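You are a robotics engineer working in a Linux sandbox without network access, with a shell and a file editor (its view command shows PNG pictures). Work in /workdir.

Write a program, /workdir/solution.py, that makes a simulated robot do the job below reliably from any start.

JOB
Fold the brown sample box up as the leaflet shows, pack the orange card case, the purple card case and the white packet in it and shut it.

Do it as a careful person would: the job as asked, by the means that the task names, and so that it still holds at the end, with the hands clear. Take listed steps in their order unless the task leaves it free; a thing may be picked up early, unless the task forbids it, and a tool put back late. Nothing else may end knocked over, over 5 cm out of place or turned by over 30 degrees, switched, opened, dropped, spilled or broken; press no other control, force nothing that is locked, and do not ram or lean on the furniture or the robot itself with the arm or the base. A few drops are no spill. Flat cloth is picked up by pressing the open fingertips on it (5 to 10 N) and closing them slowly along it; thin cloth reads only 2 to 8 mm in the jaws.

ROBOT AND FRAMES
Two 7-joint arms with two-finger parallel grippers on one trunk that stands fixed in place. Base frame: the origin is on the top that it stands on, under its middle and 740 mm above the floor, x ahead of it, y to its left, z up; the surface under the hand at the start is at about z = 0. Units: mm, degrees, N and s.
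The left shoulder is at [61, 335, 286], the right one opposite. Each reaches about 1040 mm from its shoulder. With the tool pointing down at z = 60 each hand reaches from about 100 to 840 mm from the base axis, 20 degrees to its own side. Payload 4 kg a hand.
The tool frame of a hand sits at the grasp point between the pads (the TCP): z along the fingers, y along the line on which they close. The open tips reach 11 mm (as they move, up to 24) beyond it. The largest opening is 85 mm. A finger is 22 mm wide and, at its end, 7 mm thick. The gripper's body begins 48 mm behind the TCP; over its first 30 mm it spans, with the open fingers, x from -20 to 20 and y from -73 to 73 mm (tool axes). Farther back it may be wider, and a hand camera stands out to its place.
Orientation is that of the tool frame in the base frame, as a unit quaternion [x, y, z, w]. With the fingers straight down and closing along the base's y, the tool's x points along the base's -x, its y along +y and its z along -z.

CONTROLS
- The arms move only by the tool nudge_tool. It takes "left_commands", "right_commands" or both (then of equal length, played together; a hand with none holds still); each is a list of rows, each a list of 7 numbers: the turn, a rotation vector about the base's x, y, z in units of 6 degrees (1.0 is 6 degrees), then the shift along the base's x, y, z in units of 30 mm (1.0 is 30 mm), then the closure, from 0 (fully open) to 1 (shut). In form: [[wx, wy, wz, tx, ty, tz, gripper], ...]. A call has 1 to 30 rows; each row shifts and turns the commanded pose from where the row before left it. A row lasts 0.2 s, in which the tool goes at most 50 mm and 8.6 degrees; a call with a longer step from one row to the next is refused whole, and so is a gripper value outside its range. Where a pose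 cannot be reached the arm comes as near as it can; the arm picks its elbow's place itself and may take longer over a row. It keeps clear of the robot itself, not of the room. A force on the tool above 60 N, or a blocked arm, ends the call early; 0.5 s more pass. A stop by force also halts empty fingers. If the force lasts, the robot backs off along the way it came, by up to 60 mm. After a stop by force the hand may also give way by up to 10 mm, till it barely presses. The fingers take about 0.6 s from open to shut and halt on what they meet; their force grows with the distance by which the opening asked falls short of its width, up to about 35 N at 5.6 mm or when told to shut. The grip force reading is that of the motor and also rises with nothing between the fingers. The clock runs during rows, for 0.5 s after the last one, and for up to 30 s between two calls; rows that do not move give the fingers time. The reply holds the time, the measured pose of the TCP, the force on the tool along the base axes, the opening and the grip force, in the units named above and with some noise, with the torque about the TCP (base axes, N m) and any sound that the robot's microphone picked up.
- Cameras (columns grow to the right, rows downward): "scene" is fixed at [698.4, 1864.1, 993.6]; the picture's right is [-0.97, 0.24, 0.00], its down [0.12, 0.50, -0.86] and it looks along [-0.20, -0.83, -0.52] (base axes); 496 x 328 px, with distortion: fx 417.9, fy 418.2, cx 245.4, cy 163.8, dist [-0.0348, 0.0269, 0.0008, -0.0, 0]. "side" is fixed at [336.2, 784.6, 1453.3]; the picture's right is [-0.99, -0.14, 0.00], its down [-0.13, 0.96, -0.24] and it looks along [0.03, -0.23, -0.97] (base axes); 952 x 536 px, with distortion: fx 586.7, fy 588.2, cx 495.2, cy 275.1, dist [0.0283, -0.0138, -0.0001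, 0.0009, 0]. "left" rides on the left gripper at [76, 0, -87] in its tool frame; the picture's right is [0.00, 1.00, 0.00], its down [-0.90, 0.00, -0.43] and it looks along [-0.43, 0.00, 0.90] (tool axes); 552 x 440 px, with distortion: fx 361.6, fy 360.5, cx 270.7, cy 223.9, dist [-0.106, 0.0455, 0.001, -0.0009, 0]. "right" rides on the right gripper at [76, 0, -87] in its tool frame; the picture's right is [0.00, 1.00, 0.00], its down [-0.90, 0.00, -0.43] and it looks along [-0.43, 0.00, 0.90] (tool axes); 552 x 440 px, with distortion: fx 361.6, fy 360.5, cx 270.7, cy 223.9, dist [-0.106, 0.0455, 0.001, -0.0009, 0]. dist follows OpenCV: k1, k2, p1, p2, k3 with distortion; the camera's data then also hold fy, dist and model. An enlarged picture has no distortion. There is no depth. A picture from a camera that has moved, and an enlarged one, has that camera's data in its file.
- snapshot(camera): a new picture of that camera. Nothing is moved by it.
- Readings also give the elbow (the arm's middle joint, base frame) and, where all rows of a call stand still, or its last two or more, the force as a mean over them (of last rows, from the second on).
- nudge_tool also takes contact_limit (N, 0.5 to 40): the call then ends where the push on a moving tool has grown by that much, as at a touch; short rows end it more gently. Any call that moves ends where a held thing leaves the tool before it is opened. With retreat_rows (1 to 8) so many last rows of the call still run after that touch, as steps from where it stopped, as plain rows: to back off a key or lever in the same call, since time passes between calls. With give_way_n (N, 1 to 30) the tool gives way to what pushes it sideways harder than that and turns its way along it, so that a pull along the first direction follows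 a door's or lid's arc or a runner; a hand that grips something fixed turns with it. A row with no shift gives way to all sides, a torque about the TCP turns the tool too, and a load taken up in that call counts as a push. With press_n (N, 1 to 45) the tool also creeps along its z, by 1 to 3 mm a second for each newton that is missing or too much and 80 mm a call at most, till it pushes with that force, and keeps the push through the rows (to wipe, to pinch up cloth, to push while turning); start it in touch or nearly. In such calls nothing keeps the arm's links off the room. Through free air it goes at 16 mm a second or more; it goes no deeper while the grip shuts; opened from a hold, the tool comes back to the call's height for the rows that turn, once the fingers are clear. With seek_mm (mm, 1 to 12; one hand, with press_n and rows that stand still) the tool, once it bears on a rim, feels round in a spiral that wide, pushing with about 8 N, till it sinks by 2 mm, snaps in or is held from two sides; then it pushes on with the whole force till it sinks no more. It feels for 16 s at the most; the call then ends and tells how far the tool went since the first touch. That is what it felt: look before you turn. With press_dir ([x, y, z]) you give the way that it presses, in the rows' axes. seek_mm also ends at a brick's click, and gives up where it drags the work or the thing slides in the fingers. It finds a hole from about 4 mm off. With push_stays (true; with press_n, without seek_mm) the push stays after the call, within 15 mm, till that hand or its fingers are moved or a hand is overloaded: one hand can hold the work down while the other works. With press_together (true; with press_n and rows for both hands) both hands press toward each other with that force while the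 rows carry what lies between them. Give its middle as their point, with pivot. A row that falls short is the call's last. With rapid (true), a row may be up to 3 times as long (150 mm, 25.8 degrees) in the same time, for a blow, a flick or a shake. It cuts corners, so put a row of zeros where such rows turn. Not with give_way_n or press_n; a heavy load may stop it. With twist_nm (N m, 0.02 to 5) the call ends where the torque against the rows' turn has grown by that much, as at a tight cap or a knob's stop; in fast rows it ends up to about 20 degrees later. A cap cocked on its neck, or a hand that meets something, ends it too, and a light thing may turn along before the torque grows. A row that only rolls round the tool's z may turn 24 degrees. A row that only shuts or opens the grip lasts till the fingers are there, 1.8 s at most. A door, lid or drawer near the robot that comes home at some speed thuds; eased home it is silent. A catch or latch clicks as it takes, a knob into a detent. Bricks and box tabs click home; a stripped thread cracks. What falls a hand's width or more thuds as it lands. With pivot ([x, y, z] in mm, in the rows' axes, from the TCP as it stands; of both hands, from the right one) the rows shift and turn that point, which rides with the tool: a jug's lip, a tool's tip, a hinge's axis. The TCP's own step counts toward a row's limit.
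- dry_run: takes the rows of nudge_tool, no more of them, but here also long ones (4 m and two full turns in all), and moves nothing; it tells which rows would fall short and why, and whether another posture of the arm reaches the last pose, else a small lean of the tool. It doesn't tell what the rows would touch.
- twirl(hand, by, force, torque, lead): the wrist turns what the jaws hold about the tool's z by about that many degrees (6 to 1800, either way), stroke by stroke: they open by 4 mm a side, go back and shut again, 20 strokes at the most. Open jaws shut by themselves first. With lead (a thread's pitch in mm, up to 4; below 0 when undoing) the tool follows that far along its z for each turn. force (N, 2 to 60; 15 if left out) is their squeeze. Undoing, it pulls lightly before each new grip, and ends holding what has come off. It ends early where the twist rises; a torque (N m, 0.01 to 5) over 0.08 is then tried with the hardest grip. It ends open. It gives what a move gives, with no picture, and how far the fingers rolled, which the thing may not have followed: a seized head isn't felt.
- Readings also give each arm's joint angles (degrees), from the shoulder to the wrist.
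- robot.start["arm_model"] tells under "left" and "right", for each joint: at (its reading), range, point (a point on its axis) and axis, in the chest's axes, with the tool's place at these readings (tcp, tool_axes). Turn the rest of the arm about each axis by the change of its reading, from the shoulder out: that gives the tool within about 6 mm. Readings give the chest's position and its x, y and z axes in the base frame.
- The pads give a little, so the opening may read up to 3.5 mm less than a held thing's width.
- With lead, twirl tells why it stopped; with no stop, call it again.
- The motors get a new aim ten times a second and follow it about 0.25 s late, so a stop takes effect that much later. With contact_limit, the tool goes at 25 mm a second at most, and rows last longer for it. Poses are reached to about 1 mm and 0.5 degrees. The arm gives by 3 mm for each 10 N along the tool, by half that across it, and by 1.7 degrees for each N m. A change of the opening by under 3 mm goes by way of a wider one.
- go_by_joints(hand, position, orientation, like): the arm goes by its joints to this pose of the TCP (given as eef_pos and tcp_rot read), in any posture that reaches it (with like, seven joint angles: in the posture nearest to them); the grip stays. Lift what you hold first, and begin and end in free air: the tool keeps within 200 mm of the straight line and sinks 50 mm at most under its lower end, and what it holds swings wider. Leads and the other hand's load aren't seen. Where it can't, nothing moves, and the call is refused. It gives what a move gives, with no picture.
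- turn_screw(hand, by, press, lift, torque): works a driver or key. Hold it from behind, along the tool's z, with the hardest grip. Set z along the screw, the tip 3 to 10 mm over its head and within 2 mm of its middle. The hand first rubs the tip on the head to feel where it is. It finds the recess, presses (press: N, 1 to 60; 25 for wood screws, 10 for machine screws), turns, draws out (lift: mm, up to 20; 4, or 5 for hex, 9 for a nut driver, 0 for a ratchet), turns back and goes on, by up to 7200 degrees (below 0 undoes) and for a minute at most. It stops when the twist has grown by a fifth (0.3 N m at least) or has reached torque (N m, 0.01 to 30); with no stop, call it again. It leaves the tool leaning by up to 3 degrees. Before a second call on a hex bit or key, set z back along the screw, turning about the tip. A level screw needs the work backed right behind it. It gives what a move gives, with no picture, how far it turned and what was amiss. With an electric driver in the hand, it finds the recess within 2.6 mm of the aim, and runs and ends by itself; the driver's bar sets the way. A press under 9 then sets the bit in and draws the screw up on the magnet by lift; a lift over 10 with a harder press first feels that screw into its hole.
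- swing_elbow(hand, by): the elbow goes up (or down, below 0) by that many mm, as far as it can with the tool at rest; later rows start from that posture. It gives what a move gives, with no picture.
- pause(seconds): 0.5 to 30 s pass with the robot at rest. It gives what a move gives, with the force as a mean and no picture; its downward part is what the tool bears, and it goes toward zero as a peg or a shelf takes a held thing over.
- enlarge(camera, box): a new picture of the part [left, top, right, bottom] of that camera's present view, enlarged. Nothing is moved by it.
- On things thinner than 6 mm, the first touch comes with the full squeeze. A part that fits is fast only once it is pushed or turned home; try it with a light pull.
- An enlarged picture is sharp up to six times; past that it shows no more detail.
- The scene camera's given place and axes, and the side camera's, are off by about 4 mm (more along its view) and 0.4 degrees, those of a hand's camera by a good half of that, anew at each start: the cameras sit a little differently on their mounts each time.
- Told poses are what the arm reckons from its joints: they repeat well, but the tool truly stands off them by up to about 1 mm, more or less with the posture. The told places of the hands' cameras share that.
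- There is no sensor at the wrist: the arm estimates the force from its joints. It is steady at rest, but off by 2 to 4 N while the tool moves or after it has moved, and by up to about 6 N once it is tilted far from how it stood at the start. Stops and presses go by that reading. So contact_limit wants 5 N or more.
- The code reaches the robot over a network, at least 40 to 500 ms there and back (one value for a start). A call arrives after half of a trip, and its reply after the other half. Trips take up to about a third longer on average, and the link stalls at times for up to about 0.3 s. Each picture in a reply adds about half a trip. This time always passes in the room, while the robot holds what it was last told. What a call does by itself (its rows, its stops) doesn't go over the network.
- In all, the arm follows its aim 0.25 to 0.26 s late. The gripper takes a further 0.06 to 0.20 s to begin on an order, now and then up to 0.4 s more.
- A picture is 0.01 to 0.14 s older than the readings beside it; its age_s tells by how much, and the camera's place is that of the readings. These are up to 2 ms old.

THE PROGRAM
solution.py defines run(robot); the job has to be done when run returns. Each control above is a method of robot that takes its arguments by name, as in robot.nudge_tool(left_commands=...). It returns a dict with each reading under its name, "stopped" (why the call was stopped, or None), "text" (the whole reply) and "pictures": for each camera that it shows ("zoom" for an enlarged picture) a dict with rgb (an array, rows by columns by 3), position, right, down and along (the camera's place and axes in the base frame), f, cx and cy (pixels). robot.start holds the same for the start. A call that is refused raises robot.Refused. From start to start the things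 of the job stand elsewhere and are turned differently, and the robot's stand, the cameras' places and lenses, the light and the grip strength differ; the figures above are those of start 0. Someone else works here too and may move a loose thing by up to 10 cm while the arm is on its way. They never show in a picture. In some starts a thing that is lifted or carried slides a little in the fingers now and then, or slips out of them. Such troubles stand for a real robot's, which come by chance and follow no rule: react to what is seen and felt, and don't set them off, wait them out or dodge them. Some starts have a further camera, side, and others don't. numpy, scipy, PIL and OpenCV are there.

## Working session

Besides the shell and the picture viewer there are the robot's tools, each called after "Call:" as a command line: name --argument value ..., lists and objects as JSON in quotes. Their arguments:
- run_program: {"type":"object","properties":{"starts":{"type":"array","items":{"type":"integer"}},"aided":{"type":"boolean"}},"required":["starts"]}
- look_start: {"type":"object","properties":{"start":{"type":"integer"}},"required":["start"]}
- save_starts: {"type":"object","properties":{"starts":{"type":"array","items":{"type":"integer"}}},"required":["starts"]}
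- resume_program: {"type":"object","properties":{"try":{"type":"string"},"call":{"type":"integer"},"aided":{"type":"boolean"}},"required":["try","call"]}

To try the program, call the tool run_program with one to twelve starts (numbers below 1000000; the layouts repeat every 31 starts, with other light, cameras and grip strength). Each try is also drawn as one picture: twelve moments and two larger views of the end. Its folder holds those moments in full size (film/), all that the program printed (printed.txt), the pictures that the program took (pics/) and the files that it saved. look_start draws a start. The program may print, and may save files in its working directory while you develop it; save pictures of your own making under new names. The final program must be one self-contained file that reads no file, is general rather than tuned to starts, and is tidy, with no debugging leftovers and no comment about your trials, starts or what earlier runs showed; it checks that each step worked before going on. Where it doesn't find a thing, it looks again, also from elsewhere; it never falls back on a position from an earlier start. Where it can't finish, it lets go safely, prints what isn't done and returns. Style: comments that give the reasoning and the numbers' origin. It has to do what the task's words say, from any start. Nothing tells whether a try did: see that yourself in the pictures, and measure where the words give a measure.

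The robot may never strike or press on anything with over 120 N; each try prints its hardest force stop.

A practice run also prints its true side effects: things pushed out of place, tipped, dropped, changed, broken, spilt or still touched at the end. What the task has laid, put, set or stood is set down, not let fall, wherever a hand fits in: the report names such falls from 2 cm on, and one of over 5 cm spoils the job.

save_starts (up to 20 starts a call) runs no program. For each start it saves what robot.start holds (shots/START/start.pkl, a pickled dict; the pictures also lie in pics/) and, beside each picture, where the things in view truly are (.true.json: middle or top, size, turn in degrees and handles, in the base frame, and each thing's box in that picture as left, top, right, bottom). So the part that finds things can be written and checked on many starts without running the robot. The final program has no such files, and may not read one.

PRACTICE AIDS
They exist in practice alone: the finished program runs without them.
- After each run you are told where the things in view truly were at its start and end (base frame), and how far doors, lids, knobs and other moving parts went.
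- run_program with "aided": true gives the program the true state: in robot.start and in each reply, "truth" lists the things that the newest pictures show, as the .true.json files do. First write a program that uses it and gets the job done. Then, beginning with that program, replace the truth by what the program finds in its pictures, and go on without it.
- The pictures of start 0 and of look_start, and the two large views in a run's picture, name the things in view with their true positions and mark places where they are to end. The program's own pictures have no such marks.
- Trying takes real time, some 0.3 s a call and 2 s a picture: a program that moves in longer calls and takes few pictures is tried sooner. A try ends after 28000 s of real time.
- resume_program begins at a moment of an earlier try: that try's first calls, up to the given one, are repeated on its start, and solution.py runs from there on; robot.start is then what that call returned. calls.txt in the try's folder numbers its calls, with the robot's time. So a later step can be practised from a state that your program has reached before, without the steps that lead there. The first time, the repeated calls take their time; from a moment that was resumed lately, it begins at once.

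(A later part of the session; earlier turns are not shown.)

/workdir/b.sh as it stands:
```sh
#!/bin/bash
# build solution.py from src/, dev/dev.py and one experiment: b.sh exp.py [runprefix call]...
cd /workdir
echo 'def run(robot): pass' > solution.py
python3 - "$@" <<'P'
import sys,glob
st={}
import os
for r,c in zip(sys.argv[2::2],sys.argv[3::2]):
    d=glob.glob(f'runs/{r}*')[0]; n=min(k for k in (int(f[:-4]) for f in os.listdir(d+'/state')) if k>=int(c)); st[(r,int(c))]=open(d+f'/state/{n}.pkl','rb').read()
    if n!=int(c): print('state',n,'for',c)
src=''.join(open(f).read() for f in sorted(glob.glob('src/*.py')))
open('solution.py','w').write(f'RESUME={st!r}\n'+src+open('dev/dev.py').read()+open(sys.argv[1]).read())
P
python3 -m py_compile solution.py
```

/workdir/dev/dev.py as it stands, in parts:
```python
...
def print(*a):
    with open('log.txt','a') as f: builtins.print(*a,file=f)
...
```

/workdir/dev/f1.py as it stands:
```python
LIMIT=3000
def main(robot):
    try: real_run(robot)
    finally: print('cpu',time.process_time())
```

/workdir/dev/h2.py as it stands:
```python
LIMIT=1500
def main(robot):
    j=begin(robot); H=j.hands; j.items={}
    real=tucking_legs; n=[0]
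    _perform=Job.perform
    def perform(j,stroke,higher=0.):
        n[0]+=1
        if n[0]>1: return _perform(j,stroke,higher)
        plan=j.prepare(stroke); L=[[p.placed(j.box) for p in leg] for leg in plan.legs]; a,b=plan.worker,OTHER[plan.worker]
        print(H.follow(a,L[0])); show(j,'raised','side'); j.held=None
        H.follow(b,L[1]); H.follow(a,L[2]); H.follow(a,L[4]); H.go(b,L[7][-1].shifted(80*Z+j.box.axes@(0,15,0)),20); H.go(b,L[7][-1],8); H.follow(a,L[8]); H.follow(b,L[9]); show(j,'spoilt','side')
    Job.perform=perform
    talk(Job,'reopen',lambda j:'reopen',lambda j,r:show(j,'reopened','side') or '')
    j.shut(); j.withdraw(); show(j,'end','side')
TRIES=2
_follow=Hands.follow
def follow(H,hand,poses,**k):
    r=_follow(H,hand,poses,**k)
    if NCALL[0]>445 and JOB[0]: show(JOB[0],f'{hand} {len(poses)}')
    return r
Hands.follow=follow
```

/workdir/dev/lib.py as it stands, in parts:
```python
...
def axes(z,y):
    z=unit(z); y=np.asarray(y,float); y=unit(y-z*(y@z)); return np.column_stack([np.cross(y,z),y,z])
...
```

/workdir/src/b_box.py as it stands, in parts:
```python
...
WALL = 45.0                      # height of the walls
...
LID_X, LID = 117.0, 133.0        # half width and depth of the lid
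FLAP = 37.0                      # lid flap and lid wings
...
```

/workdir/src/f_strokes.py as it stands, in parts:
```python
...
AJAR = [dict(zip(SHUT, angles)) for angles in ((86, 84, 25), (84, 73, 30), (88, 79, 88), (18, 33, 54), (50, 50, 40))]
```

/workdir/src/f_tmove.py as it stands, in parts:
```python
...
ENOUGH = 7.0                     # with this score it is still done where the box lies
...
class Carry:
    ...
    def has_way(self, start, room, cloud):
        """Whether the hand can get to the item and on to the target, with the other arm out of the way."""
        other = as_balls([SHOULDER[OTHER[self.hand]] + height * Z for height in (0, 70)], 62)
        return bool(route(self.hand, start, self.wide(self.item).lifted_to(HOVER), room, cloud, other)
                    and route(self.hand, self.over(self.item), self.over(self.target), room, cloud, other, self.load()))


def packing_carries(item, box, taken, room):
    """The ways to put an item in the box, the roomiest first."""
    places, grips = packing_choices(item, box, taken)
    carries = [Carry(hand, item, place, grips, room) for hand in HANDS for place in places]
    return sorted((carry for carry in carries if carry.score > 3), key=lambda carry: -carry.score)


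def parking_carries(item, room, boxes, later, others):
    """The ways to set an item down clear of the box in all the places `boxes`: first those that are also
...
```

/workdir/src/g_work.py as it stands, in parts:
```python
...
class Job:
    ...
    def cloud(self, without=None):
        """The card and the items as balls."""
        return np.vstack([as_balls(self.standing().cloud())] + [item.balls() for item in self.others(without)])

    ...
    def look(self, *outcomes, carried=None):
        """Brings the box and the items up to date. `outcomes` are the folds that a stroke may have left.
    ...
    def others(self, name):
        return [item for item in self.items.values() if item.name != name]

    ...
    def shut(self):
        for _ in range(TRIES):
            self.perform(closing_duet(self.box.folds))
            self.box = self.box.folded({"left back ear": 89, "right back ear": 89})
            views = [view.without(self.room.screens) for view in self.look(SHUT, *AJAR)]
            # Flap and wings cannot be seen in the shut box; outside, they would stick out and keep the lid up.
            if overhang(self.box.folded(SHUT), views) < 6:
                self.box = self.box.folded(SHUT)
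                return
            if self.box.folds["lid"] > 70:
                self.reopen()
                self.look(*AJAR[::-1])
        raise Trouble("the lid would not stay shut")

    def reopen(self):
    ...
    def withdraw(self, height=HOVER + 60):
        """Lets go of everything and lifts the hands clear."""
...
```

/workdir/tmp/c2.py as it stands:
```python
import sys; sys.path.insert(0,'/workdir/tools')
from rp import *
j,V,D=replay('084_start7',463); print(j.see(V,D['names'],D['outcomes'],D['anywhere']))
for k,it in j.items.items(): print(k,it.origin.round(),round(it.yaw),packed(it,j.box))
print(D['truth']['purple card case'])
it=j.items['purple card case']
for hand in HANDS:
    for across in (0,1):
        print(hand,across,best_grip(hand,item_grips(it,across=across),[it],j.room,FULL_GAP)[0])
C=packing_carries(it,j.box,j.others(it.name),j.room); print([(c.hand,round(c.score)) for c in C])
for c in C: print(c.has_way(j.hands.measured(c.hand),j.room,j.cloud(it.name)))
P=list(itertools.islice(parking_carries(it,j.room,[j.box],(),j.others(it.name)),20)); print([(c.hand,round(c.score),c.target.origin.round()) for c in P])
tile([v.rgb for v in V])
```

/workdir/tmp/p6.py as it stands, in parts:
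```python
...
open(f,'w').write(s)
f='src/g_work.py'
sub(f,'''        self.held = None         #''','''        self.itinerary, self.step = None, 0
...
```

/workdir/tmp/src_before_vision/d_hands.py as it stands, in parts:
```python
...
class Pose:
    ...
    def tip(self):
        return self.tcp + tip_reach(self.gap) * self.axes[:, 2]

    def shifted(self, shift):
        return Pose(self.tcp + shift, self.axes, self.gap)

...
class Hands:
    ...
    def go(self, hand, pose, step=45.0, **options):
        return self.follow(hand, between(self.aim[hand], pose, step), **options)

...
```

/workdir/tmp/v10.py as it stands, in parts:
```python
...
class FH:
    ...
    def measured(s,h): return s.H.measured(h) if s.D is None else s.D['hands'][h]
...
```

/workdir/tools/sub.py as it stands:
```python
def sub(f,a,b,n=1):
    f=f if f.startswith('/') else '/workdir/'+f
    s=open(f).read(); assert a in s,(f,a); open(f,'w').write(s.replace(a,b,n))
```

```bash
cd /workdir; python3 - <<'E'
import sys; sys.path.insert(0,'tools')
from sub import sub
sub('src/g_work.py','''                self.reopen()
                self.look(*AJAR[::-1])
''','''                self.reopen()
            self.withdraw(WALL + LID + FLAP)         # the lid may lean on a hand
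            self.look(*AJAR[::-1])
''')
sub('dev/h2.py',"H.follow(a,L[4]); H.go(b,L[7][-1].shifted(80*Z+j.box.axes@(0,15,0)),20); H.go(b,L[7][-1],8); H.follow(a,L[8]);","H.go(b,L[7][-1].shifted(80*Z+j.box.axes@(0,5,0)),20); H.go(b,L[7][-1],8); H.follow(a,L[4]); H.follow(a,L[8]);")
sub('dev/h2.py',"NCALL[0]>445","NCALL[0]>440")
E
./b.sh dev/h2.py 084_start13 406
```

```text
(no output)
```

Call:
resume_program --try "084_start13" --call 406 --aided true

```text
start 13: the program ran to its end; ended at 788 s after 73 calls; force stops 0; side effects: none; picture: runs/090_start13/film.png
truly, at the start (base frame, mm): brown sample box middle [274.0, -120.0, 2.0], turned 156.0 degrees; orange card case middle [515.0, -406.0, 9.0], turned 158.0 degrees; brown sample box inside top [273.0, -121.0, 3.0], turned 156.0 degrees; purple card case middle [398.0, -512.0, 9.0], turned 135.0 degrees; white packet middle [194.0, -367.0, 13.0], turned -66.0 degrees; brown sample box inner wall middle [334.0, 13.0, 2.0], turned to -0.0 degrees (shut 90.0, open 0.0); brown sample box wall top middle [323.0, -10.0, 2.0], turned to -0.0 degrees (shut 90.0, open 0.0); brown sample box front wall middle [313.0, -34.0, 2.0], turned to -0.0 degrees (shut 90.0, open 0.0); brown sample box left front ear middle [445.0, -91.0, 2.0], turned to 0.0 degrees (shut 90.0, open 0.0); brown sample box left side middle [405.0, -179.0, 2.0], turned to 0.0 degrees (shut 90.0, open 0.0); brown sample box left lid wing middle [319.0, -345.0, 2.0], turned to 0.0 degrees (shut 90.0, open 0.0); brown sample box right front ear middle [183.0, 28.0, 2.0], turned to -0.0 degrees (shut 90.0, open 0.0); brown sample box right side middle [143.0, -60.0, 2.0], turned to 0.0 degrees (shut 90.0, open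 0.0); brown sample box left back ear middle [366.0, -264.0, 2.0], turned to 0.0 degrees (shut 90.0, open 0.0); brown sample box back wall middle [235.0, -206.0, 2.0], turned to -0.0 degrees (shut 90.0, open 0.0); brown sample box lid flap middle [163.0, -364.0, 2.0], turned to -0.0 degrees (shut 90.0, open 0.0)
truly, at the end (base frame, mm): brown sample box middle [471.0, -248.0, 2.0], turned 50.0 degrees; orange card case middle [513.0, -201.0, 12.0], turned -131.0 degrees; brown sample box inside top [470.0, -247.0, 3.0], turned 50.0 degrees; purple card case middle [434.0, -299.0, 12.0], turned 52.0 degrees; white packet middle [465.0, -244.0, 13.0], turned 50.0 degrees; brown sample box lid flap middle [425.0, -210.0, 180.0], turned to 28.4 degrees (shut 90.0, open 0.0); brown sample box lid middle [405.0, -193.0, 101.0], turned to 52.7 degrees (shut 90.0, open 0.0); brown sample box wall top middle [524.0, -292.0, 47.0], turned to 89.0 degrees (shut 90.0, open 0.0); brown sample box right lid wing middle [493.0, -113.0, 100.0], turned to 87.5 degrees (shut 90.0, open 0.0); brown sample box left lid wing middle [343.0, -294.0, 100.0], turned to 87.5 degrees (shut 90.0, open 0.0); brown sample box front wall middle [526.0, -294.0, 24.0], turned to 89.3 degrees (shut 90.0, open 0.0); brown sample box inner wall middle [521.0, -289.0, 25.0], turned to 90.1 degrees (shut 90.0, open 0.0); brown sample box back wall middle [405.0, -193.0, 19.0], turned to 49.9 degrees (shut 90.0, open 0.0); brown sample box right front ear middle [583.0, -220.0, 24.0], turned to 89.6 degrees (shut 90.0, open 0.0); brown sample box right back ear middle [479.0, -129.0, 24.0], turned to 86.2 degrees (shut 90.0, open 0.0); brown sample box left back ear middle [356.0, -277.0, 24.0], turned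 to 86.1 degrees (shut 90.0, open 0.0)
truly, parts that move: brown sample box inner wall turns from 90 (shut) to 0 (open) degrees: -0 at the start, -0 to 97.8 on the way, 90.1 at the end; brown sample box wall top turns from 90 (shut) to 0 (open) degrees: -0 at the start, -0 to 89.3 on the way, 89 at the end; brown sample box front wall turns from 90 (shut) to 0 (open) degrees: -0 at the start, -0 to 90.6 on the way, 89.3 at the end; brown sample box left front ear turns from 90 (shut) to 0 (open) degrees: 0 at the start, 0 to 0 on the way, 0 at the end; brown sample box left side turns from 90 (shut) to 0 (open) degrees: 0 at the start, 0 to 89.2 on the way, 89.2 at the end; brown sample box left lid wing turns from 90 (shut) to 0 (open) degrees: 0 at the start, 0 to 87.6 on the way, 87.5 at the end; brown sample box right front ear turns from 90 (shut) to 0 (open) degrees: -0 at the start, -0 to 90.7 on the way, 89.6 at the end; brown sample box right side turns from 90 (shut) to 0 (open) degrees: 0 at the start, 0 to 90.2 on the way, 89.3 at the end
```

```bash
cd /workdir; cut -c1-230 runs/090_start13/log.txt | grep -v "^ "
```

```text
resume ('084_start13', 406)
[406] == lid
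[413] look t=649 d[-0.3, 0.5] -0.0 box [474.2, -250.8] y50.1 FW=90 WT=90 IW=90 BW=7 FL=54 LS=89 LFE=90 LBE=79 LW=87 RS=90 RFE=90 RBE=83 RW=87 f[0, -8, 25] cpu 0
[413]    plan 12 worker left cam -135 hold [0, -72, 48] z[0.0, 0.67, -0.74] cpu 0
None
[417] raised t=672 box [474.0, -250.0] y50.1 FW=91 WT=81 IW=98 BW=91 LID=56 FL=53 LBE=90 LW=88 RFE=90 RBE=90 RW=88 | l [0.9, 26.8, 83.5] f[-2, 2, 1] | r [0.5, -72.7, 46.0] f[0, -9, 24]
[425] spoilt t=693 box [474.7, -251.0] y50.3 FW=89 WT=89 IW=90 BW=84 LID=73 FL=27 LBE=89 LW=88 RFE=90 RBE=89 RW=88 | l [0.9, 146.3, 101.9] f[-2, 2, -2] | r [1.0, -66.9, 98.8] f[-1, 0, 0]
[429] look t=693 d[0.1, -0.1] 0.2 box [474.4, -250.8] y50.3 FL=30 LS=90 LFE=90 RS=90 cpu 1
[429] reopen
[432] reopened t=706 box [474.7, -251.0] y50.3 FW=89 WT=89 IW=90 BW=49 LID=49 FL=30 LBE=86 LW=88 RFE=90 RBE=86 RW=88 | l [1.4, 146.4, 102.1] f[-2, 1, -2] | r [-0.3, -104.9, 134.6] f[-1, -1, -3]
[431]  cpu 0
[438] look t=710 d[0.1, -0.3] -0.0 box [474.6, -251.0] y50.3 BW=52 FL=34 LS=89 LFE=90 RS=90 cpu 4
[438] == lid
[441] left 3 d[0.1, 0.1] 0.0 BW=49 FL=30 LFE=0 LBE=0 RBE=0 | l [-0.1, 125.5, 166.4] f[-3, 2, -2] | r [0.4, -72.2, 75.3] f[0, -2, -1]
[445] look t=722 d[-0.1, -0.4] 0.1 box [474.9, -251.3] y50.4 LFE=90 LBE=88 RBE=86 cpu 0
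[446] right 7 d[0.1, 0.7] -0.1 FW=91 LFE=0 LBE=0 RBE=0 | l [0.3, 126.1, 166.7] f[-3, 2, -2] | r [-0.9, -72.4, 46.3] f[1, -9, 21]
[447] right 1 d[0.1, 0.7] -0.1  | l [0.3, 126.1, 166.7] f[-3, 2, -1] | r [-1.0, -72.3, 46.3] f[0, -9, 26]
[451] look t=728 d[0.1, 0.5] -0.0 box [474.6, -250.9] y50.4 LFE=90 LBE=88 RBE=85 f[0, -9, 26] cpu 0
[451]    plan 31 worker left cam -135 hold [0, -72, 48] z[0.0, 0.67, -0.74] cpu 1
[453] left 39 d[-0.2, 0.6] 0.0 BW=86 LID=65 FL=36 LS=0 LFE=0 LBE=89 RS=0 RBE=89 | l [0.7, 24.0, 81.1] f[-3, 3, -3] | r [-1.1, -73.7, 45.3] f[0, -11, 24]
[454] right 10 d[-0.3, 1.9] 0.0 FW=89 BW=85 LID=67 RS=89 RFE=0 | l [0.2, 24.2, 80.6] f[-3, 3, -2] | r [0.1, -96.6, 136.3] f[0, -2, -2]
[455] left 2 d[-0.3, 1.9] 0.0 LID=72 | l [0.0, 21.1, 76.3] f[-3, 3, -1] | r [0.1, -96.7, 135.9] f[0, -2, -1]
[456] right 8 d[-0.3, 1.8] -0.3 RS=0 RFE=90 | l [0.1, 21.1, 76.4] f[-3, 3, -1] | r [-0.0, -81.8, 99.5] f[-1, -2, 0]
[457] left 13 d[-0.3, 1.8] -0.3 BW=84 LID=72 | l [-0.0, 74.0, 53.2] f[-1, 2, 10] | r [-0.1, -82.1, 99.7] f[-1, -1, -1]
[458] right 10 d[-0.2, 3.2] -0.3 BW=86 LID=83 | l [0.3, 75.0, 50.3] f[-2, 1, 6] | r [0.3, -63.3, 70.7] f[-1, -1, 0]
[459] left 3 d[-0.2, 3.2] -0.3 LID=89 FL=36 | l [0.2, 74.4, 48.5] f[-4, -2, 18] | r [0.3, -63.7, 70.5] f[-1, 0, 0]
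[460] right 29 d[0.3, 3.6] 0.0 LID=90 FL=22 | l [0.4, 75.0, 48.3] f[-3, 0, 19] | r [0.5, -46.1, 66.6] f[-1, -1, -1]
[461] left 7 d[-0.1, 4.0] 0.1 LID=86 FL=24 LS=89 LBE=0 RS=89 RBE=0 | l [0.4, 145.6, 102.6] f[-2, 3, 0] | r [0.6, -46.5, 66.9] f[0, -1, 0]
[462] right 27 d[-0.1, 4.6] -0.3 BW=84 LID=73 FL=27 LS=0 LBE=89 RS=0 RBE=89 | l [0.8, 145.0, 102.1] f[-3, 3, 0] | r [0.6, -67.5, 98.6] f[0, -2, 1]
[466] look t=770 d[-0.0, 4.7] -0.1 box [471.0, -247.9] y50.3 FL=30 LS=90 LFE=90 RS=90 cpu 1
[466] reopen
[467] right 9 d[-0.1, -0.1] -0.2 BW=50 LID=53 FL=28 LS=0 LFE=0 LBE=86 RS=0 RBE=86 | l [0.6, 140.1, 102.2] f[-4, 3, 0] | r [1.0, -118.4, 74.7] f[0, -1, -3]
[468] right 27 d[-0.1, -0.1] -0.2  | l [0.5, 140.3, 102.2] f[-3, 3, -1] | r [-0.1, -106.4, 133.0] f[2, -3, -2]
[469] reopened t=782 box [471.0, -248.0] y50.1 FW=89 WT=89 IW=90 BW=50 LID=53 FL=28 LBE=86 LW=88 RFE=90 RBE=86 RW=88 | l [0.5, 140.3, 102.2] f[-3, 3, -1] | r [-0.1, -106.4, 133.0] f[2, -3, -2]
[468]  cpu 0
[470] left 4 d[-0.1, -0.1] -0.2 LS=89 LBE=0 RS=89 RBE=0 | l [0.6, 141.1, 215.1] f[-1, 2, -2] | r [0.1, -105.8, 132.8] f[1, -3, -2]
[471] right 3 d[-0.1, -0.1] -0.2 LS=0 LBE=86 RS=0 RBE=86 | l [0.5, 141.1, 214.7] f[-1, 2, -1] | r [-0.8, -106.8, 209.9] f[0, 1, -4]
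[475] look t=786 d[-0.0, -0.2] -0.0 box [471.1, -248.0] y50.2 BW=53 LS=90 LFE=90 RS=89 cpu 1
Traceback (most recent call last):
<run_path>.Trouble: the lid would not stay shut
```

```bash
cd /workdir; timeout 200 python3 tmp/c2.py 2>&1 | tail -3 | cut -c1-600
sed -i 's/^LIMIT=3000/LIMIT=5400/' dev/f1.py; ./b.sh dev/f1.py
```

```text
    print(hand,across,best_grip(hand,item_grips(it,across=across),[it],j.room,FULL_GAP)[0])
                                     ~~~~~~~~~~^^^^^^^^^^^^^^^^^^
TypeError: item_grips() missing 1 required positional argument: 'leans'
```

```bash
cd /workdir; sed -i 's/item_grips(it,across=across)/item_grips(it,(0,),across)/' tmp/c2.py; cat >> tmp/c2.py <<'E'
t=time.process_time()
for c in itertools.islice(filter(lambda plan: any(o.score>ENOUGH for o in packing_carries(plan.target,j.box,j.others(it.name),j.room)),parking_carries(it,j.room,[j.box],(),j.others(it.name))),12):
    print(c.hand,round(c.score),c.target.origin.round(),c.grip.tip.round(),c.grip.axes[:,2].round(2),c.has_way(j.hands.measured(c.hand),j.room,j.cloud(it.name)),time.process_time()-t)
E
timeout 300 python3 tmp/c2.py 2>&1 | tail -14 | cut -c1-300
```

```text
[]
[('right', 6, array([200., 295.,   0.])), ('right', 6, array([200., 260.,   0.])), ('right', 3, array([200., 260.,   0.])), ('right', 6, array([200., 260.,   0.])), ('right', 6, array([165., 225.,   0.])), ('right', 6, array([165., 225.,   0.])), ('right', 6, array([200., 225.,   0.])), ('right', 0,
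right 6 [200. 295.   0.] [  0. -30.  13.] [ 0.    0.71 -0.71] True 0.17489788700000009
right 6 [200. 260.   0.] [  0. -30.  13.] [ 0.    0.71 -0.71] True 0.3460163260000001
right 3 [200. 260.   0.] [  0. -30.  13.] [ 0.    0.71 -0.71] True 1.0063809959999999
right 6 [200. 260.   0.] [  0. -30.  13.] [ 0.    0.71 -0.71] True 1.1772280140000002
right 6 [165. 225.   0.] [  0. -30.  13.] [ 0.    0.71 -0.71] True 1.3482684419999997
right 6 [165. 225.   0.] [  0. -30.  13.] [ 0.    0.71 -0.71] True 1.5183384589999998
right 6 [200. 225.   0.] [  0. -30.  13.] [ 0.    0.71 -0.71] True 1.6900285899999998
right 0 [200. 225.   0.] [  0. -30.   8.] [ 0.    0.26 -0.97] True 1.6959381809999998
right 6 [200. 225.   0.] [  0. -30.  13.] [ 0.    0.71 -0.71] True 1.867384821
right 6 [235. 295.   0.] [  0. -30.  13.] [ 0.    0.71 -0.71] True 2.0424980379999997
right 6 [235. 260.   0.] [  0. -30.  13.] [ 0.    0.71 -0.71] True 2.214103348
right 6 [235. 260.   0.] [  0. -30.  13.] [ 0.    0.71 -0.71] False 3.284281326
```

Call:
run_program --starts '[63,64,66,67,70,71,76,77,78,81,84,89]' --aided true

```text
start 63: the program ran to its end; ended at 681 s after 552 calls; force stops 0; side effects: none; picture: runs/091_start63/film.png
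truly, at the start (base frame, mm): brown sample box middle [267.0, 384.0, 2.0], turned -139.0 degrees; orange card case middle [437.0, 593.0, 9.0], turned -5.0 degrees; brown sample box inside top [268.0, 382.0, 3.0], turned -139.0 degrees; purple card case middle [682.0, 416.0, 9.0], turned 92.0 degrees; white packet middle [540.0, 437.0, 10.0], turned 100.0 degrees; leaflet middle [518.0, 50.0, 133.0], turned -133.0 degrees; brown sample box right lid wing middle [289.0, 155.0, 2.0], turned to 0.0 degrees (shut 90.0, open 0.0); brown sample box lid flap middle [444.0, 183.0, 2.0], turned to 0.0 degrees (shut 90.0, open 0.0); brown sample box left front ear middle [311.0, 551.0, 2.0], turned to -0.0 degrees (shut 90.0, open 0.0); brown sample box lid middle [388.0, 246.0, 2.0], turned to -0.0 degrees (shut 90.0, open 0.0); brown sample box left side middle [375.0, 479.0, 2.0], turned to 0.0 degrees (shut 90.0, open 0.0); brown sample box right back ear middle [220.0, 218.0, 2.0], turned to 0.0 degrees (shut 90.0, open 0.0); brown sample box left back ear middle [436.0, 409.0, 2.0], turned to 0.0 degrees (shut 90.0, open 0.0); brown sample box back wall middle [329.0, 313.0, 2.0], turned to -0.0 degrees (shut 90.0, open 0.0); brown sample box front wall middle [204.0, 454.0, 2.0], turned to -0.0 degrees (shut 90.0, open 0.0); brown sample box wall top middle [187.0, 474.0, 2.0], turned to -0.0 degrees (shut 90.0, open 0.0)
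truly, at the end (base frame, mm): brown sample box middle [339.0, 345.0, 2.0], turned 143.0 degrees; orange card case middle [388.0, 305.0, 12.0], turned 143.0 degrees; brown sample box inside top [338.0, 344.0, 3.0], turned 143.0 degrees; purple card case middle [288.0, 382.0, 12.0], turned -37.0 degrees; white packet middle [336.0, 342.0, 13.0], turned 143.0 degrees; brown sample box wall top middle [380.0, 400.0, 47.0], turned to 86.3 degrees (shut 90.0, open 0.0); brown sample box lid flap middle [375.0, 394.0, 28.0], turned to 85.1 degrees (shut 90.0, open 0.0); brown sample box inner wall middle [378.0, 398.0, 25.0], turned to 94.2 degrees (shut 90.0, open 0.0); brown sample box lid middle [334.0, 340.0, 46.0], turned to 92.9 degrees (shut 90.0, open 0.0); brown sample box front wall middle [382.0, 403.0, 24.0], turned to 89.4 degrees (shut 90.0, open 0.0); brown sample box back wall middle [295.0, 287.0, 24.0], turned to 87.1 degrees (shut 90.0, open 0.0); brown sample box left front ear middle [454.0, 344.0, 24.0], turned to 89.6 degrees (shut 90.0, open 0.0); brown sample box right front ear middle [306.0, 456.0, 24.0], turned to 89.6 degrees (shut 90.0, open 0.0); brown sample box right back ear middle [221.0, 348.0, 24.0], turned to 89.4 degrees (shut 90.0, open 0.0); brown sample box left back ear middle [375.0, 233.0, 24.0], turned to 89.4 degrees (shut 90.0, open 0.0); brown sample box left lid wing middle [430.0, 271.0, 29.0], turned to 87.9 degrees (shut 90.0, open 0.0)
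truly, parts that move: brown sample box right lid wing turns from 90 (shut) to 0 (open) degrees: 0 at the start, 0 to 87.7 on the way, 87.6 at the end; brown sample box lid flap turns from 90 (shut) to 0 (open) degrees: 0 at the start, 0 to 99.7 on the way, 85.1 at the end; brown sample box left front ear turns from 90 (shut) to 0 (open) degrees: -0 at the start, -34 to 96.4 on the way, 89.6 at the end; brown sample box lid turns from 90 (shut) to 0 (open) degrees: -0 at the start, -0.2 to 92.9 on the way, 92.9 at the end; brown sample box left side turns from 90 (shut) to 0 (open) degrees: 0 at the start, 0 to 146.7 on the way, 88.9 at the end; brown sample box right back ear turns from 90 (shut) to 0 (open) degrees: 0 at the start, -33.4 to 151.1 on the way, 89.4 at the end; brown sample box left back ear turns from 90 (shut) to 0 (open) degrees: 0 at the start, -34 to 139.3 on the way, 89.4 at the end; brown sample box back wall turns from 90 (shut) to 0 (open) degrees: -0 at the start, -0.4 to 90.6 on the way, 87.1 at the end

start 64: the program ran to its end; ended at 600 s after 430 calls; force stops 0; side effects: none; picture: runs/091_start64/film.png
truly, at the start (base frame, mm): brown sample box middle [281.0, 406.0, 2.0], turned -165.0 degrees; orange card case middle [512.0, 578.0, 9.0], turned -66.0 degrees; brown sample box inside top [281.0, 405.0, 3.0], turned -165.0 degrees; purple card case middle [733.0, 329.0, 9.0], turned -19.0 degrees; white packet middle [643.0, 465.0, 10.0], turned -26.0 degrees; leaflet middle [395.0, -54.0, 133.0], turned -139.0 degrees; brown sample box left front ear middle [395.0, 537.0, 2.0], turned to -0.0 degrees (shut 90.0, open 0.0); brown sample box lid flap middle [349.0, 147.0, 2.0], turned to 0.0 degrees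 (shut 90.0, open 0.0); brown sample box inner wall middle [244.0, 547.0, 2.0], turned to -0.0 degrees (shut 90.0, open 0.0); brown sample box left side middle [420.0, 443.0, 2.0], turned to 0.0 degrees (shut 90.0, open 0.0); brown sample box wall top middle [250.0, 523.0, 2.0], turned to -0.0 degrees (shut 90.0, open 0.0); brown sample box front wall middle [257.0, 498.0, 2.0], turned to -0.0 degrees (shut 90.0, open 0.0); brown sample box lid middle [327.0, 229.0, 2.0], turned to -0.0 degrees (shut 90.0, open 0.0); brown sample box right lid wing middle [198.0, 192.0, 2.0], turned to 0.0 degrees (shut 90.0, open 0.0); brown sample box left lid wing middle [458.0, 260.0, 2.0], turned to 0.0 degrees (shut 90.0, open 0.0); brown sample box left back ear middle [444.0, 352.0, 2.0], turned to 0.0 degrees (shut 90.0, open 0.0)
truly, at the end (base frame, mm): brown sample box middle [338.0, 344.0, 2.0], turned 143.0 degrees; orange card case middle [386.0, 305.0, 12.0], turned -37.0 degrees; brown sample box inside top [337.0, 343.0, 3.0], turned 143.0 degrees; purple card case middle [287.0, 381.0, 12.0], turned -37.0 degrees; white packet middle [334.0, 340.0, 13.0], turned 143.0 degrees; brown sample box wall top middle [379.0, 399.0, 47.0], turned to 86.3 degrees (shut 90.0, open 0.0); brown sample box lid flap middle [374.0, 393.0, 28.0], turned to 85.2 degrees (shut 90.0, open 0.0); brown sample box inner wall middle [377.0, 396.0, 25.0], turned to 94.3 degrees (shut 90.0, open 0.0); brown sample box lid middle [333.0, 338.0, 46.0], turned to 92.8 degrees (shut 90.0, open 0.0); brown sample box front wall middle [381.0, 401.0, 24.0], turned to 89.4 degrees (shut 90.0, open 0.0); brown sample box back wall middle [294.0, 286.0, 24.0], turned to 87.2 degrees (shut 90.0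, open 0.0); brown sample box right front ear middle [304.0, 455.0, 24.0], turned to 89.6 degrees (shut 90.0, open 0.0); brown sample box left front ear middle [453.0, 343.0, 24.0], turned to 89.6 degrees (shut 90.0, open 0.0); brown sample box right back ear middle [219.0, 348.0, 24.0], turned to 89.5 degrees (shut 90.0, open 0.0); brown sample box left back ear middle [373.0, 231.0, 24.0], turned to 89.5 degrees (shut 90.0, open 0.0); brown sample box left lid wing middle [429.0, 270.0, 30.0], turned to 88.4 degrees (shut 90.0, open 0.0)
truly, parts that move: brown sample box left front ear turns from 90 (shut) to 0 (open) degrees: -0 at the start, -30.4 to 107.6 on the way, 89.6 at the end; brown sample box lid flap turns from 90 (shut) to 0 (open) degrees: 0 at the start, 0 to 97.5 on the way, 85.2 at the end; brown sample box inner wall turns from 90 (shut) to 0 (open) degrees: -0 at the start, -0 to 106.7 on the way, 94.3 at the end; brown sample box left side turns from 90 (shut) to 0 (open) degrees: 0 at the start, 0 to 147.1 on the way, 88.6 at the end; brown sample box wall top turns from 90 (shut) to 0 (open) degrees: -0 at the start, -0 to 87.4 on the way, 86.3 at the end; brown sample box front wall turns from 90 (shut) to 0 (open) degrees: -0 at the start, -0 to 90.6 on the way, 89.4 at the end; brown sample box lid turns from 90 (shut) to 0 (open) degrees: -0 at the start, -0.1 to 92.8 on the way, 92.8 at the end; brown sample box right lid wing turns from 90 (shut) to 0 (open) degrees: 0 at the start, 0 to 87.5 on the way, 87.5 at the end

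start 66: the program ran to its end; ended at 335 s after 223 calls; force stops 0; side effects: none; picture: runs/091_start66/film.png
truly, at the start (base frame, mm): brown sample box middle [247.0, 5.0, 2.0], turned 116.0 degrees; orange card case middle [389.0, -265.0, 9.0], turned 143.0 degrees; brown sample box inside top [246.0, 4.0, 3.0], turned 116.0 degrees; purple card case middle [433.0, -403.0, 9.0], turned -20.0 degrees; white packet middle [264.0, -452.0, 10.0], turned -124.0 degrees; brown sample box left front ear middle [398.0, -81.0, 2.0], turned to -0.0 degrees (shut 90.0, open 0.0); brown sample box inner wall middle [378.0, 69.0, 2.0], turned to -0.0 degrees (shut 90.0, open 0.0); brown sample box wall top middle [355.0, 58.0, 2.0], turned to -0.0 degrees (shut 90.0, open 0.0); brown sample box left side middle [311.0, -124.0, 2.0], turned to 0.0 degrees (shut 90.0, open 0.0); brown sample box front wall middle [332.0, 47.0, 2.0], turned to -0.0 degrees (shut 90.0, open 0.0); brown sample box left back ear middle [227.0, -166.0, 2.0], turned to 0.0 degrees (shut 90.0, open 0.0)
truly, at the end (base frame, mm): brown sample box middle [303.0, -52.0, 2.0], turned 139.0 degrees; orange card case middle [551.0, -302.0, 9.0], turned 136.0 degrees; brown sample box inside top [302.0, -53.0, 3.0], turned 139.0 degrees; purple card case middle [433.0, -403.0, 9.0], turned -20.0 degrees; white packet middle [264.0, -452.0, 10.0], turned -124.0 degrees; brown sample box inner wall middle [380.0, 36.0, 56.0], turned to 6.4 degrees (shut 90.0, open 0.0); brown sample box wall top middle [375.0, 30.0, 32.0], turned to 30.3 degrees (shut 90.0, open 0.0); brown sample box front wall middle [362.0, 16.0, 15.0], turned to 36.5 degrees (shut 90.0, open 0.0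); brown sample box lid middle [182.0, -190.0, 2.0], turned to 0.1 degrees (shut 90.0, open 0.0); brown sample box right front ear middle [278.0, 66.0, 28.0], turned to 82.4 degrees (shut 90.0, open 0.0); brown sample box left front ear middle [423.0, -61.0, 28.0], turned to 82.1 degrees (shut 90.0, open 0.0); brown sample box lid flap middle [127.0, -253.0, 2.0], turned to 0.2 degrees (shut 90.0, open 0.0); brown sample box back wall middle [241.0, -123.0, 2.0], turned to -0.1 degrees (shut 90.0, open 0.0); brown sample box left lid wing middle [281.0, -280.0, 2.0], turned to 0.3 degrees (shut 90.0, open 0.0); brown sample box right side middle [209.0, 30.0, 24.0], turned to 82.5 degrees (shut 90.0, open 0.0); brown sample box left side middle [397.0, -134.0, 24.0], turned to 82.5 degrees (shut 90.0, open 0.0)
truly, parts that move: brown sample box left front ear turns from 90 (shut) to 0 (open) degrees: -0 at the start, -32.1 to 134.4 on the way, 82.1 at the end; brown sample box inner wall turns from 90 (shut) to 0 (open) degrees: -0 at the start, -0 to 19.7 on the way, 6.4 at the end; brown sample box wall top turns from 90 (shut) to 0 (open) degrees: -0 at the start, -0 to 58.5 on the way, 30.3 at the end; brown sample box left side turns from 90 (shut) to 0 (open) degrees: 0 at the start, 0 to 147 on the way, 82.5 at the end; brown sample box front wall turns from 90 (shut) to 0 (open) degrees: -0 at the start, -0 to 88.5 on the way, 36.5 at the end; brown sample box left back ear turns from 90 (shut) to 0 (open) degrees: 0 at the start, -32.1 to 0.1 on the way, -32 at the end; brown sample box right side turns from 90 (shut) to 0 (open) degrees: 0 at the start, 0 to 147.7 on the way, 82.5 at the end; brown sample box back wall turns from 90 (shut) to 0 (open) degrees: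 -0 at the start, -0.4 to 0.2 on the way, -0.1 at the end

start 67: the program ran to its end; ended at 696 s after 473 calls; force stops 0; side effects: none; picture: runs/091_start67/film.png
truly, at the start (base frame, mm): brown sample box middle [264.0, -9.0, 2.0], turned 161.0 degrees; orange card case middle [485.0, -215.0, 9.0], turned -167.0 degrees; brown sample box inside top [264.0, -11.0, 3.0], turned 161.0 degrees; purple card case middle [315.0, -380.0, 9.0], turned -173.0 degrees; white packet middle [197.0, -522.0, 10.0], turned 26.0 degrees; brown sample box left side middle [400.0, -56.0, 2.0], turned to 0.0 degrees (shut 90.0, open 0.0); brown sample box left back ear middle [370.0, -144.0, 2.0], turned to 0.0 degrees (shut 90.0, open 0.0); brown sample box left front ear middle [432.0, 36.0, 2.0], turned to -0.0 degrees (shut 90.0, open 0.0); brown sample box back wall middle [234.0, -98.0, 2.0], turned to -0.0 degrees (shut 90.0, open 0.0); brown sample box front wall middle [295.0, 80.0, 2.0], turned to -0.0 degrees (shut 90.0, open 0.0); brown sample box wall top middle [303.0, 105.0, 2.0], turned to -0.0 degrees (shut 90.0, open 0.0); brown sample box left lid wing middle [330.0, -229.0, 2.0], turned to 0.0 degrees (shut 90.0, open 0.0); brown sample box inner wall middle [311.0, 129.0, 2.0], turned to -0.0 degrees (shut 90.0, open 0.0); brown sample box lid middle [205.0, -182.0, 2.0], turned to -0.0 degrees (shut 90.0, open 0.0); brown sample box right side middle [128.0, 38.0, 2.0], turned to 0.0 degrees (shut 90.0, open 0.0); brown sample box right back ear middle [98.0, -51.0, 2.0], turned to 0.0 degrees (shut 90.0, open 0.0)
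truly, at the end (base frame, mm): brown sample box middle [416.0, -143.0, 2.0], turned 81.0 degrees; orange card case middle [423.0, -82.0, 12.0], turned -99.0 degrees; brown sample box inside top [414.0, -143.0, 3.0], turned 81.0 degrees; purple card case middle [404.0, -201.0, 12.0], turned -99.0 degrees; white packet middle [410.0, -143.0, 13.0], turned 82.0 degrees; brown sample box wall top middle [483.0, -154.0, 47.0], turned to 87.9 degrees (shut 90.0, open 0.0); brown sample box lid flap middle [475.0, -153.0, 28.0], turned to 85.8 degrees (shut 90.0, open 0.0); brown sample box inner wall middle [480.0, -154.0, 25.0], turned to 91.9 degrees (shut 90.0, open 0.0); brown sample box front wall middle [487.0, -155.0, 24.0], turned to 89.4 degrees (shut 90.0, open 0.0); brown sample box lid middle [409.0, -142.0, 46.0], turned to 93.0 degrees (shut 90.0, open 0.0); brown sample box back wall middle [344.0, -132.0, 24.0], turned to 87.1 degrees (shut 90.0, open 0.0); brown sample box right front ear middle [498.0, -62.0, 24.0], turned to 89.6 degrees (shut 90.0, open 0.0); brown sample box left front ear middle [468.0, -246.0, 24.0], turned to 89.6 degrees (shut 90.0, open 0.0); brown sample box right back ear middle [363.0, -37.0, 24.0], turned to 89.3 degrees (shut 90.0, open 0.0); brown sample box left back ear middle [333.0, -227.0, 24.0], turned to 89.3 degrees (shut 90.0, open 0.0); brown sample box right lid wing middle [430.0, -26.0, 29.0], turned to 87.7 degrees (shut 90.0, open 0.0)
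truly, parts that move: brown sample box left side turns from 90 (shut) to 0 (open) degrees: 0 at the start, 0 to 147.6 on the way, 89.3 at the end; brown sample box left back ear turns from 90 (shut) to 0 (open) degrees: 0 at the start, -34.1 to 150 on the way, 89.3 at the end; brown sample box left front ear turns from 90 (shut) to 0 (open) degrees: -0 at the start, -34.1 to 142.8 on the way, 89.6 at the end; brown sample box back wall turns from 90 (shut) to 0 (open) degrees: -0 at the start, -0.7 to 90.6 on the way, 87.1 at the end; brown sample box front wall turns from 90 (shut) to 0 (open) degrees: -0 at the start, -0 to 90.6 on the way, 89.4 at the end; brown sample box wall top turns from 90 (shut) to 0 (open) degrees: -0 at the start, -0.7 to 88 on the way, 87.9 at the end; brown sample box left lid wing turns from 90 (shut) to 0 (open) degrees: 0 at the start, 0 to 88.4 on the way, 87.7 at the end; brown sample box inner wall turns from 90 (shut) to 0 (open) degrees: -0 at the start, -0.7 to 107.5 on the way, 91.9 at the end

start 70: the program ran to its end; ended at 581 s after 428 calls; force stops 0; side effects: none; picture: runs/091_start70/film.png
truly, at the start (base frame, mm): brown sample box middle [240.0, -85.0, 2.0], turned 130.0 degrees; orange card case middle [473.0, -202.0, 9.0], turned -74.0 degrees; brown sample box inside top [239.0, -86.0, 3.0], turned 130.0 degrees; purple card case middle [388.0, -366.0, 9.0], turned 153.0 degrees; white packet middle [289.0, -294.0, 12.0], turned 159.0 degrees; brown sample box left front ear middle [406.0, -134.0, 2.0], turned to 0.0 degrees (shut 90.0, open 0.0); brown sample box inner wall middle [352.0, 8.0, 2.0], turned to -0.0 degrees (shut 90.0, open 0.0); brown sample box wall top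 middle [332.0, -8.0, 2.0], turned to -0.0 degrees (shut 90.0, open 0.0); brown sample box left side middle [332.0, -195.0, 2.0], turned to -0.0 degrees (shut 90.0, open 0.0); brown sample box front wall middle [312.0, -24.0, 2.0], turned to -0.0 degrees (shut 90.0, open 0.0); brown sample box left back ear middle [260.0, -255.0, 2.0], turned to -0.0 degrees (shut 90.0, open 0.0); brown sample box left lid wing middle [182.0, -306.0, 2.0], turned to 0.0 degrees (shut 90.0, open 0.0)
truly, at the end (base frame, mm): brown sample box middle [486.0, -265.0, 2.0], turned 42.0 degrees; orange card case middle [531.0, -221.0, 12.0], turned -138.0 degrees; brown sample box inside top [485.0, -264.0, 3.0], turned 42.0 degrees; purple card case middle [437.0, -305.0, 12.0], turned 42.0 degrees; white packet middle [482.0, -260.0, 13.0], turned -138.0 degrees; brown sample box wall top middle [531.0, -316.0, 47.0], turned to 88.7 degrees (shut 90.0, open 0.0); brown sample box lid flap middle [526.0, -310.0, 28.0], turned to 85.0 degrees (shut 90.0, open 0.0); brown sample box inner wall middle [529.0, -314.0, 25.0], turned to 91.8 degrees (shut 90.0, open 0.0); brown sample box front wall middle [534.0, -319.0, 24.0], turned to 89.4 degrees (shut 90.0, open 0.0); brown sample box lid middle [481.0, -259.0, 46.0], turned to 93.0 degrees (shut 90.0, open 0.0); brown sample box back wall middle [438.0, -210.0, 24.0], turned to 87.1 degrees (shut 90.0, open 0.0); brown sample box left front ear middle [462.0, -378.0, 24.0], turned to 89.6 degrees (shut 90.0, open 0.0); brown sample box right front ear middle [601.0, -254.0, 24.0], turned to 89.6 degrees (shut 90.0, open 0.0); brown sample box left back ear middle [368.0, -278.0, 24.0], turned to 89.3 degrees (shut 90.0, open 0.0);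 brown sample box right back ear middle [513.0, -150.0, 24.0], turned to 89.3 degrees (shut 90.0, open 0.0); brown sample box left lid wing middle [395.0, -340.0, 29.0], turned to 87.8 degrees (shut 90.0, open 0.0)
truly, parts that move: brown sample box left front ear turns from 90 (shut) to 0 (open) degrees: 0 at the start, -25.5 to 90.9 on the way, 89.6 at the end; brown sample box inner wall turns from 90 (shut) to 0 (open) degrees: -0 at the start, -0 to 104.1 on the way, 91.8 at the end; brown sample box wall top turns from 90 (shut) to 0 (open) degrees: -0 at the start, -0 to 88.7 on the way, 88.7 at the end; brown sample box left side turns from 90 (shut) to 0 (open) degrees: -0 at the start, -0 to 146.2 on the way, 89.2 at the end; brown sample box front wall turns from 90 (shut) to 0 (open) degrees: -0 at the start, -0 to 90.6 on the way, 89.4 at the end; brown sample box left back ear turns from 90 (shut) to 0 (open) degrees: -0 at the start, -25.4 to 96.2 on the way, 89.3 at the end; brown sample box left lid wing turns from 90 (shut) to 0 (open) degrees: 0 at the start, 0 to 87.9 on the way, 87.8 at the end; brown sample box back wall turns from 90 (shut) to 0 (open) degrees: 0 at the start, -0.4 to 90.6 on the way, 87.1 at the end

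start 71: the program ran to its end; ended at 649 s after 476 calls; force stops 0; side effects: none; picture: runs/091_start71/film.png
truly, at the start (base frame, mm): brown sample box middle [214.0, 57.0, 2.0], turned 128.0 degrees; orange card case middle [412.0, -226.0, 9.0], turned -156.0 degrees; brown sample box inside top [212.0, 56.0, 3.0], turned 128.0 degrees; purple card case middle [166.0, -409.0, 9.0], turned 37.0 degrees; white packet middle [275.0, -226.0, 10.0], turned 37.0 degrees; brown sample box left front ear middle [378.0, 2.0, 2.0], turned to -0.0 degrees (shut 90.0, open 0.0); brown sample box left side middle [302.0, -57.0, 2.0], turned to 0.0 degrees (shut 90.0, open 0.0); brown sample box inner wall middle [329.0, 146.0, 2.0], turned to -0.0 degrees (shut 90.0, open 0.0); brown sample box wall top middle [309.0, 131.0, 2.0], turned to -0.0 degrees (shut 90.0, open 0.0); brown sample box front wall middle [288.0, 115.0, 2.0], turned to -0.0 degrees (shut 90.0, open 0.0); brown sample box left back ear middle [227.0, -114.0, 2.0], turned to 0.0 degrees (shut 90.0, open 0.0); brown sample box back wall middle [139.0, 0.0, 2.0], turned to -0.0 degrees (shut 90.0, open 0.0); brown sample box right front ear middle [202.0, 230.0, 2.0], turned to -0.0 degrees (shut 90.0, open 0.0); brown sample box left lid wing middle [148.0, -162.0, 2.0], turned to 0.0 degrees (shut 90.0, open 0.0); brown sample box right side middle [125.0, 171.0, 2.0], turned to 0.0 degrees (shut 90.0, open 0.0)
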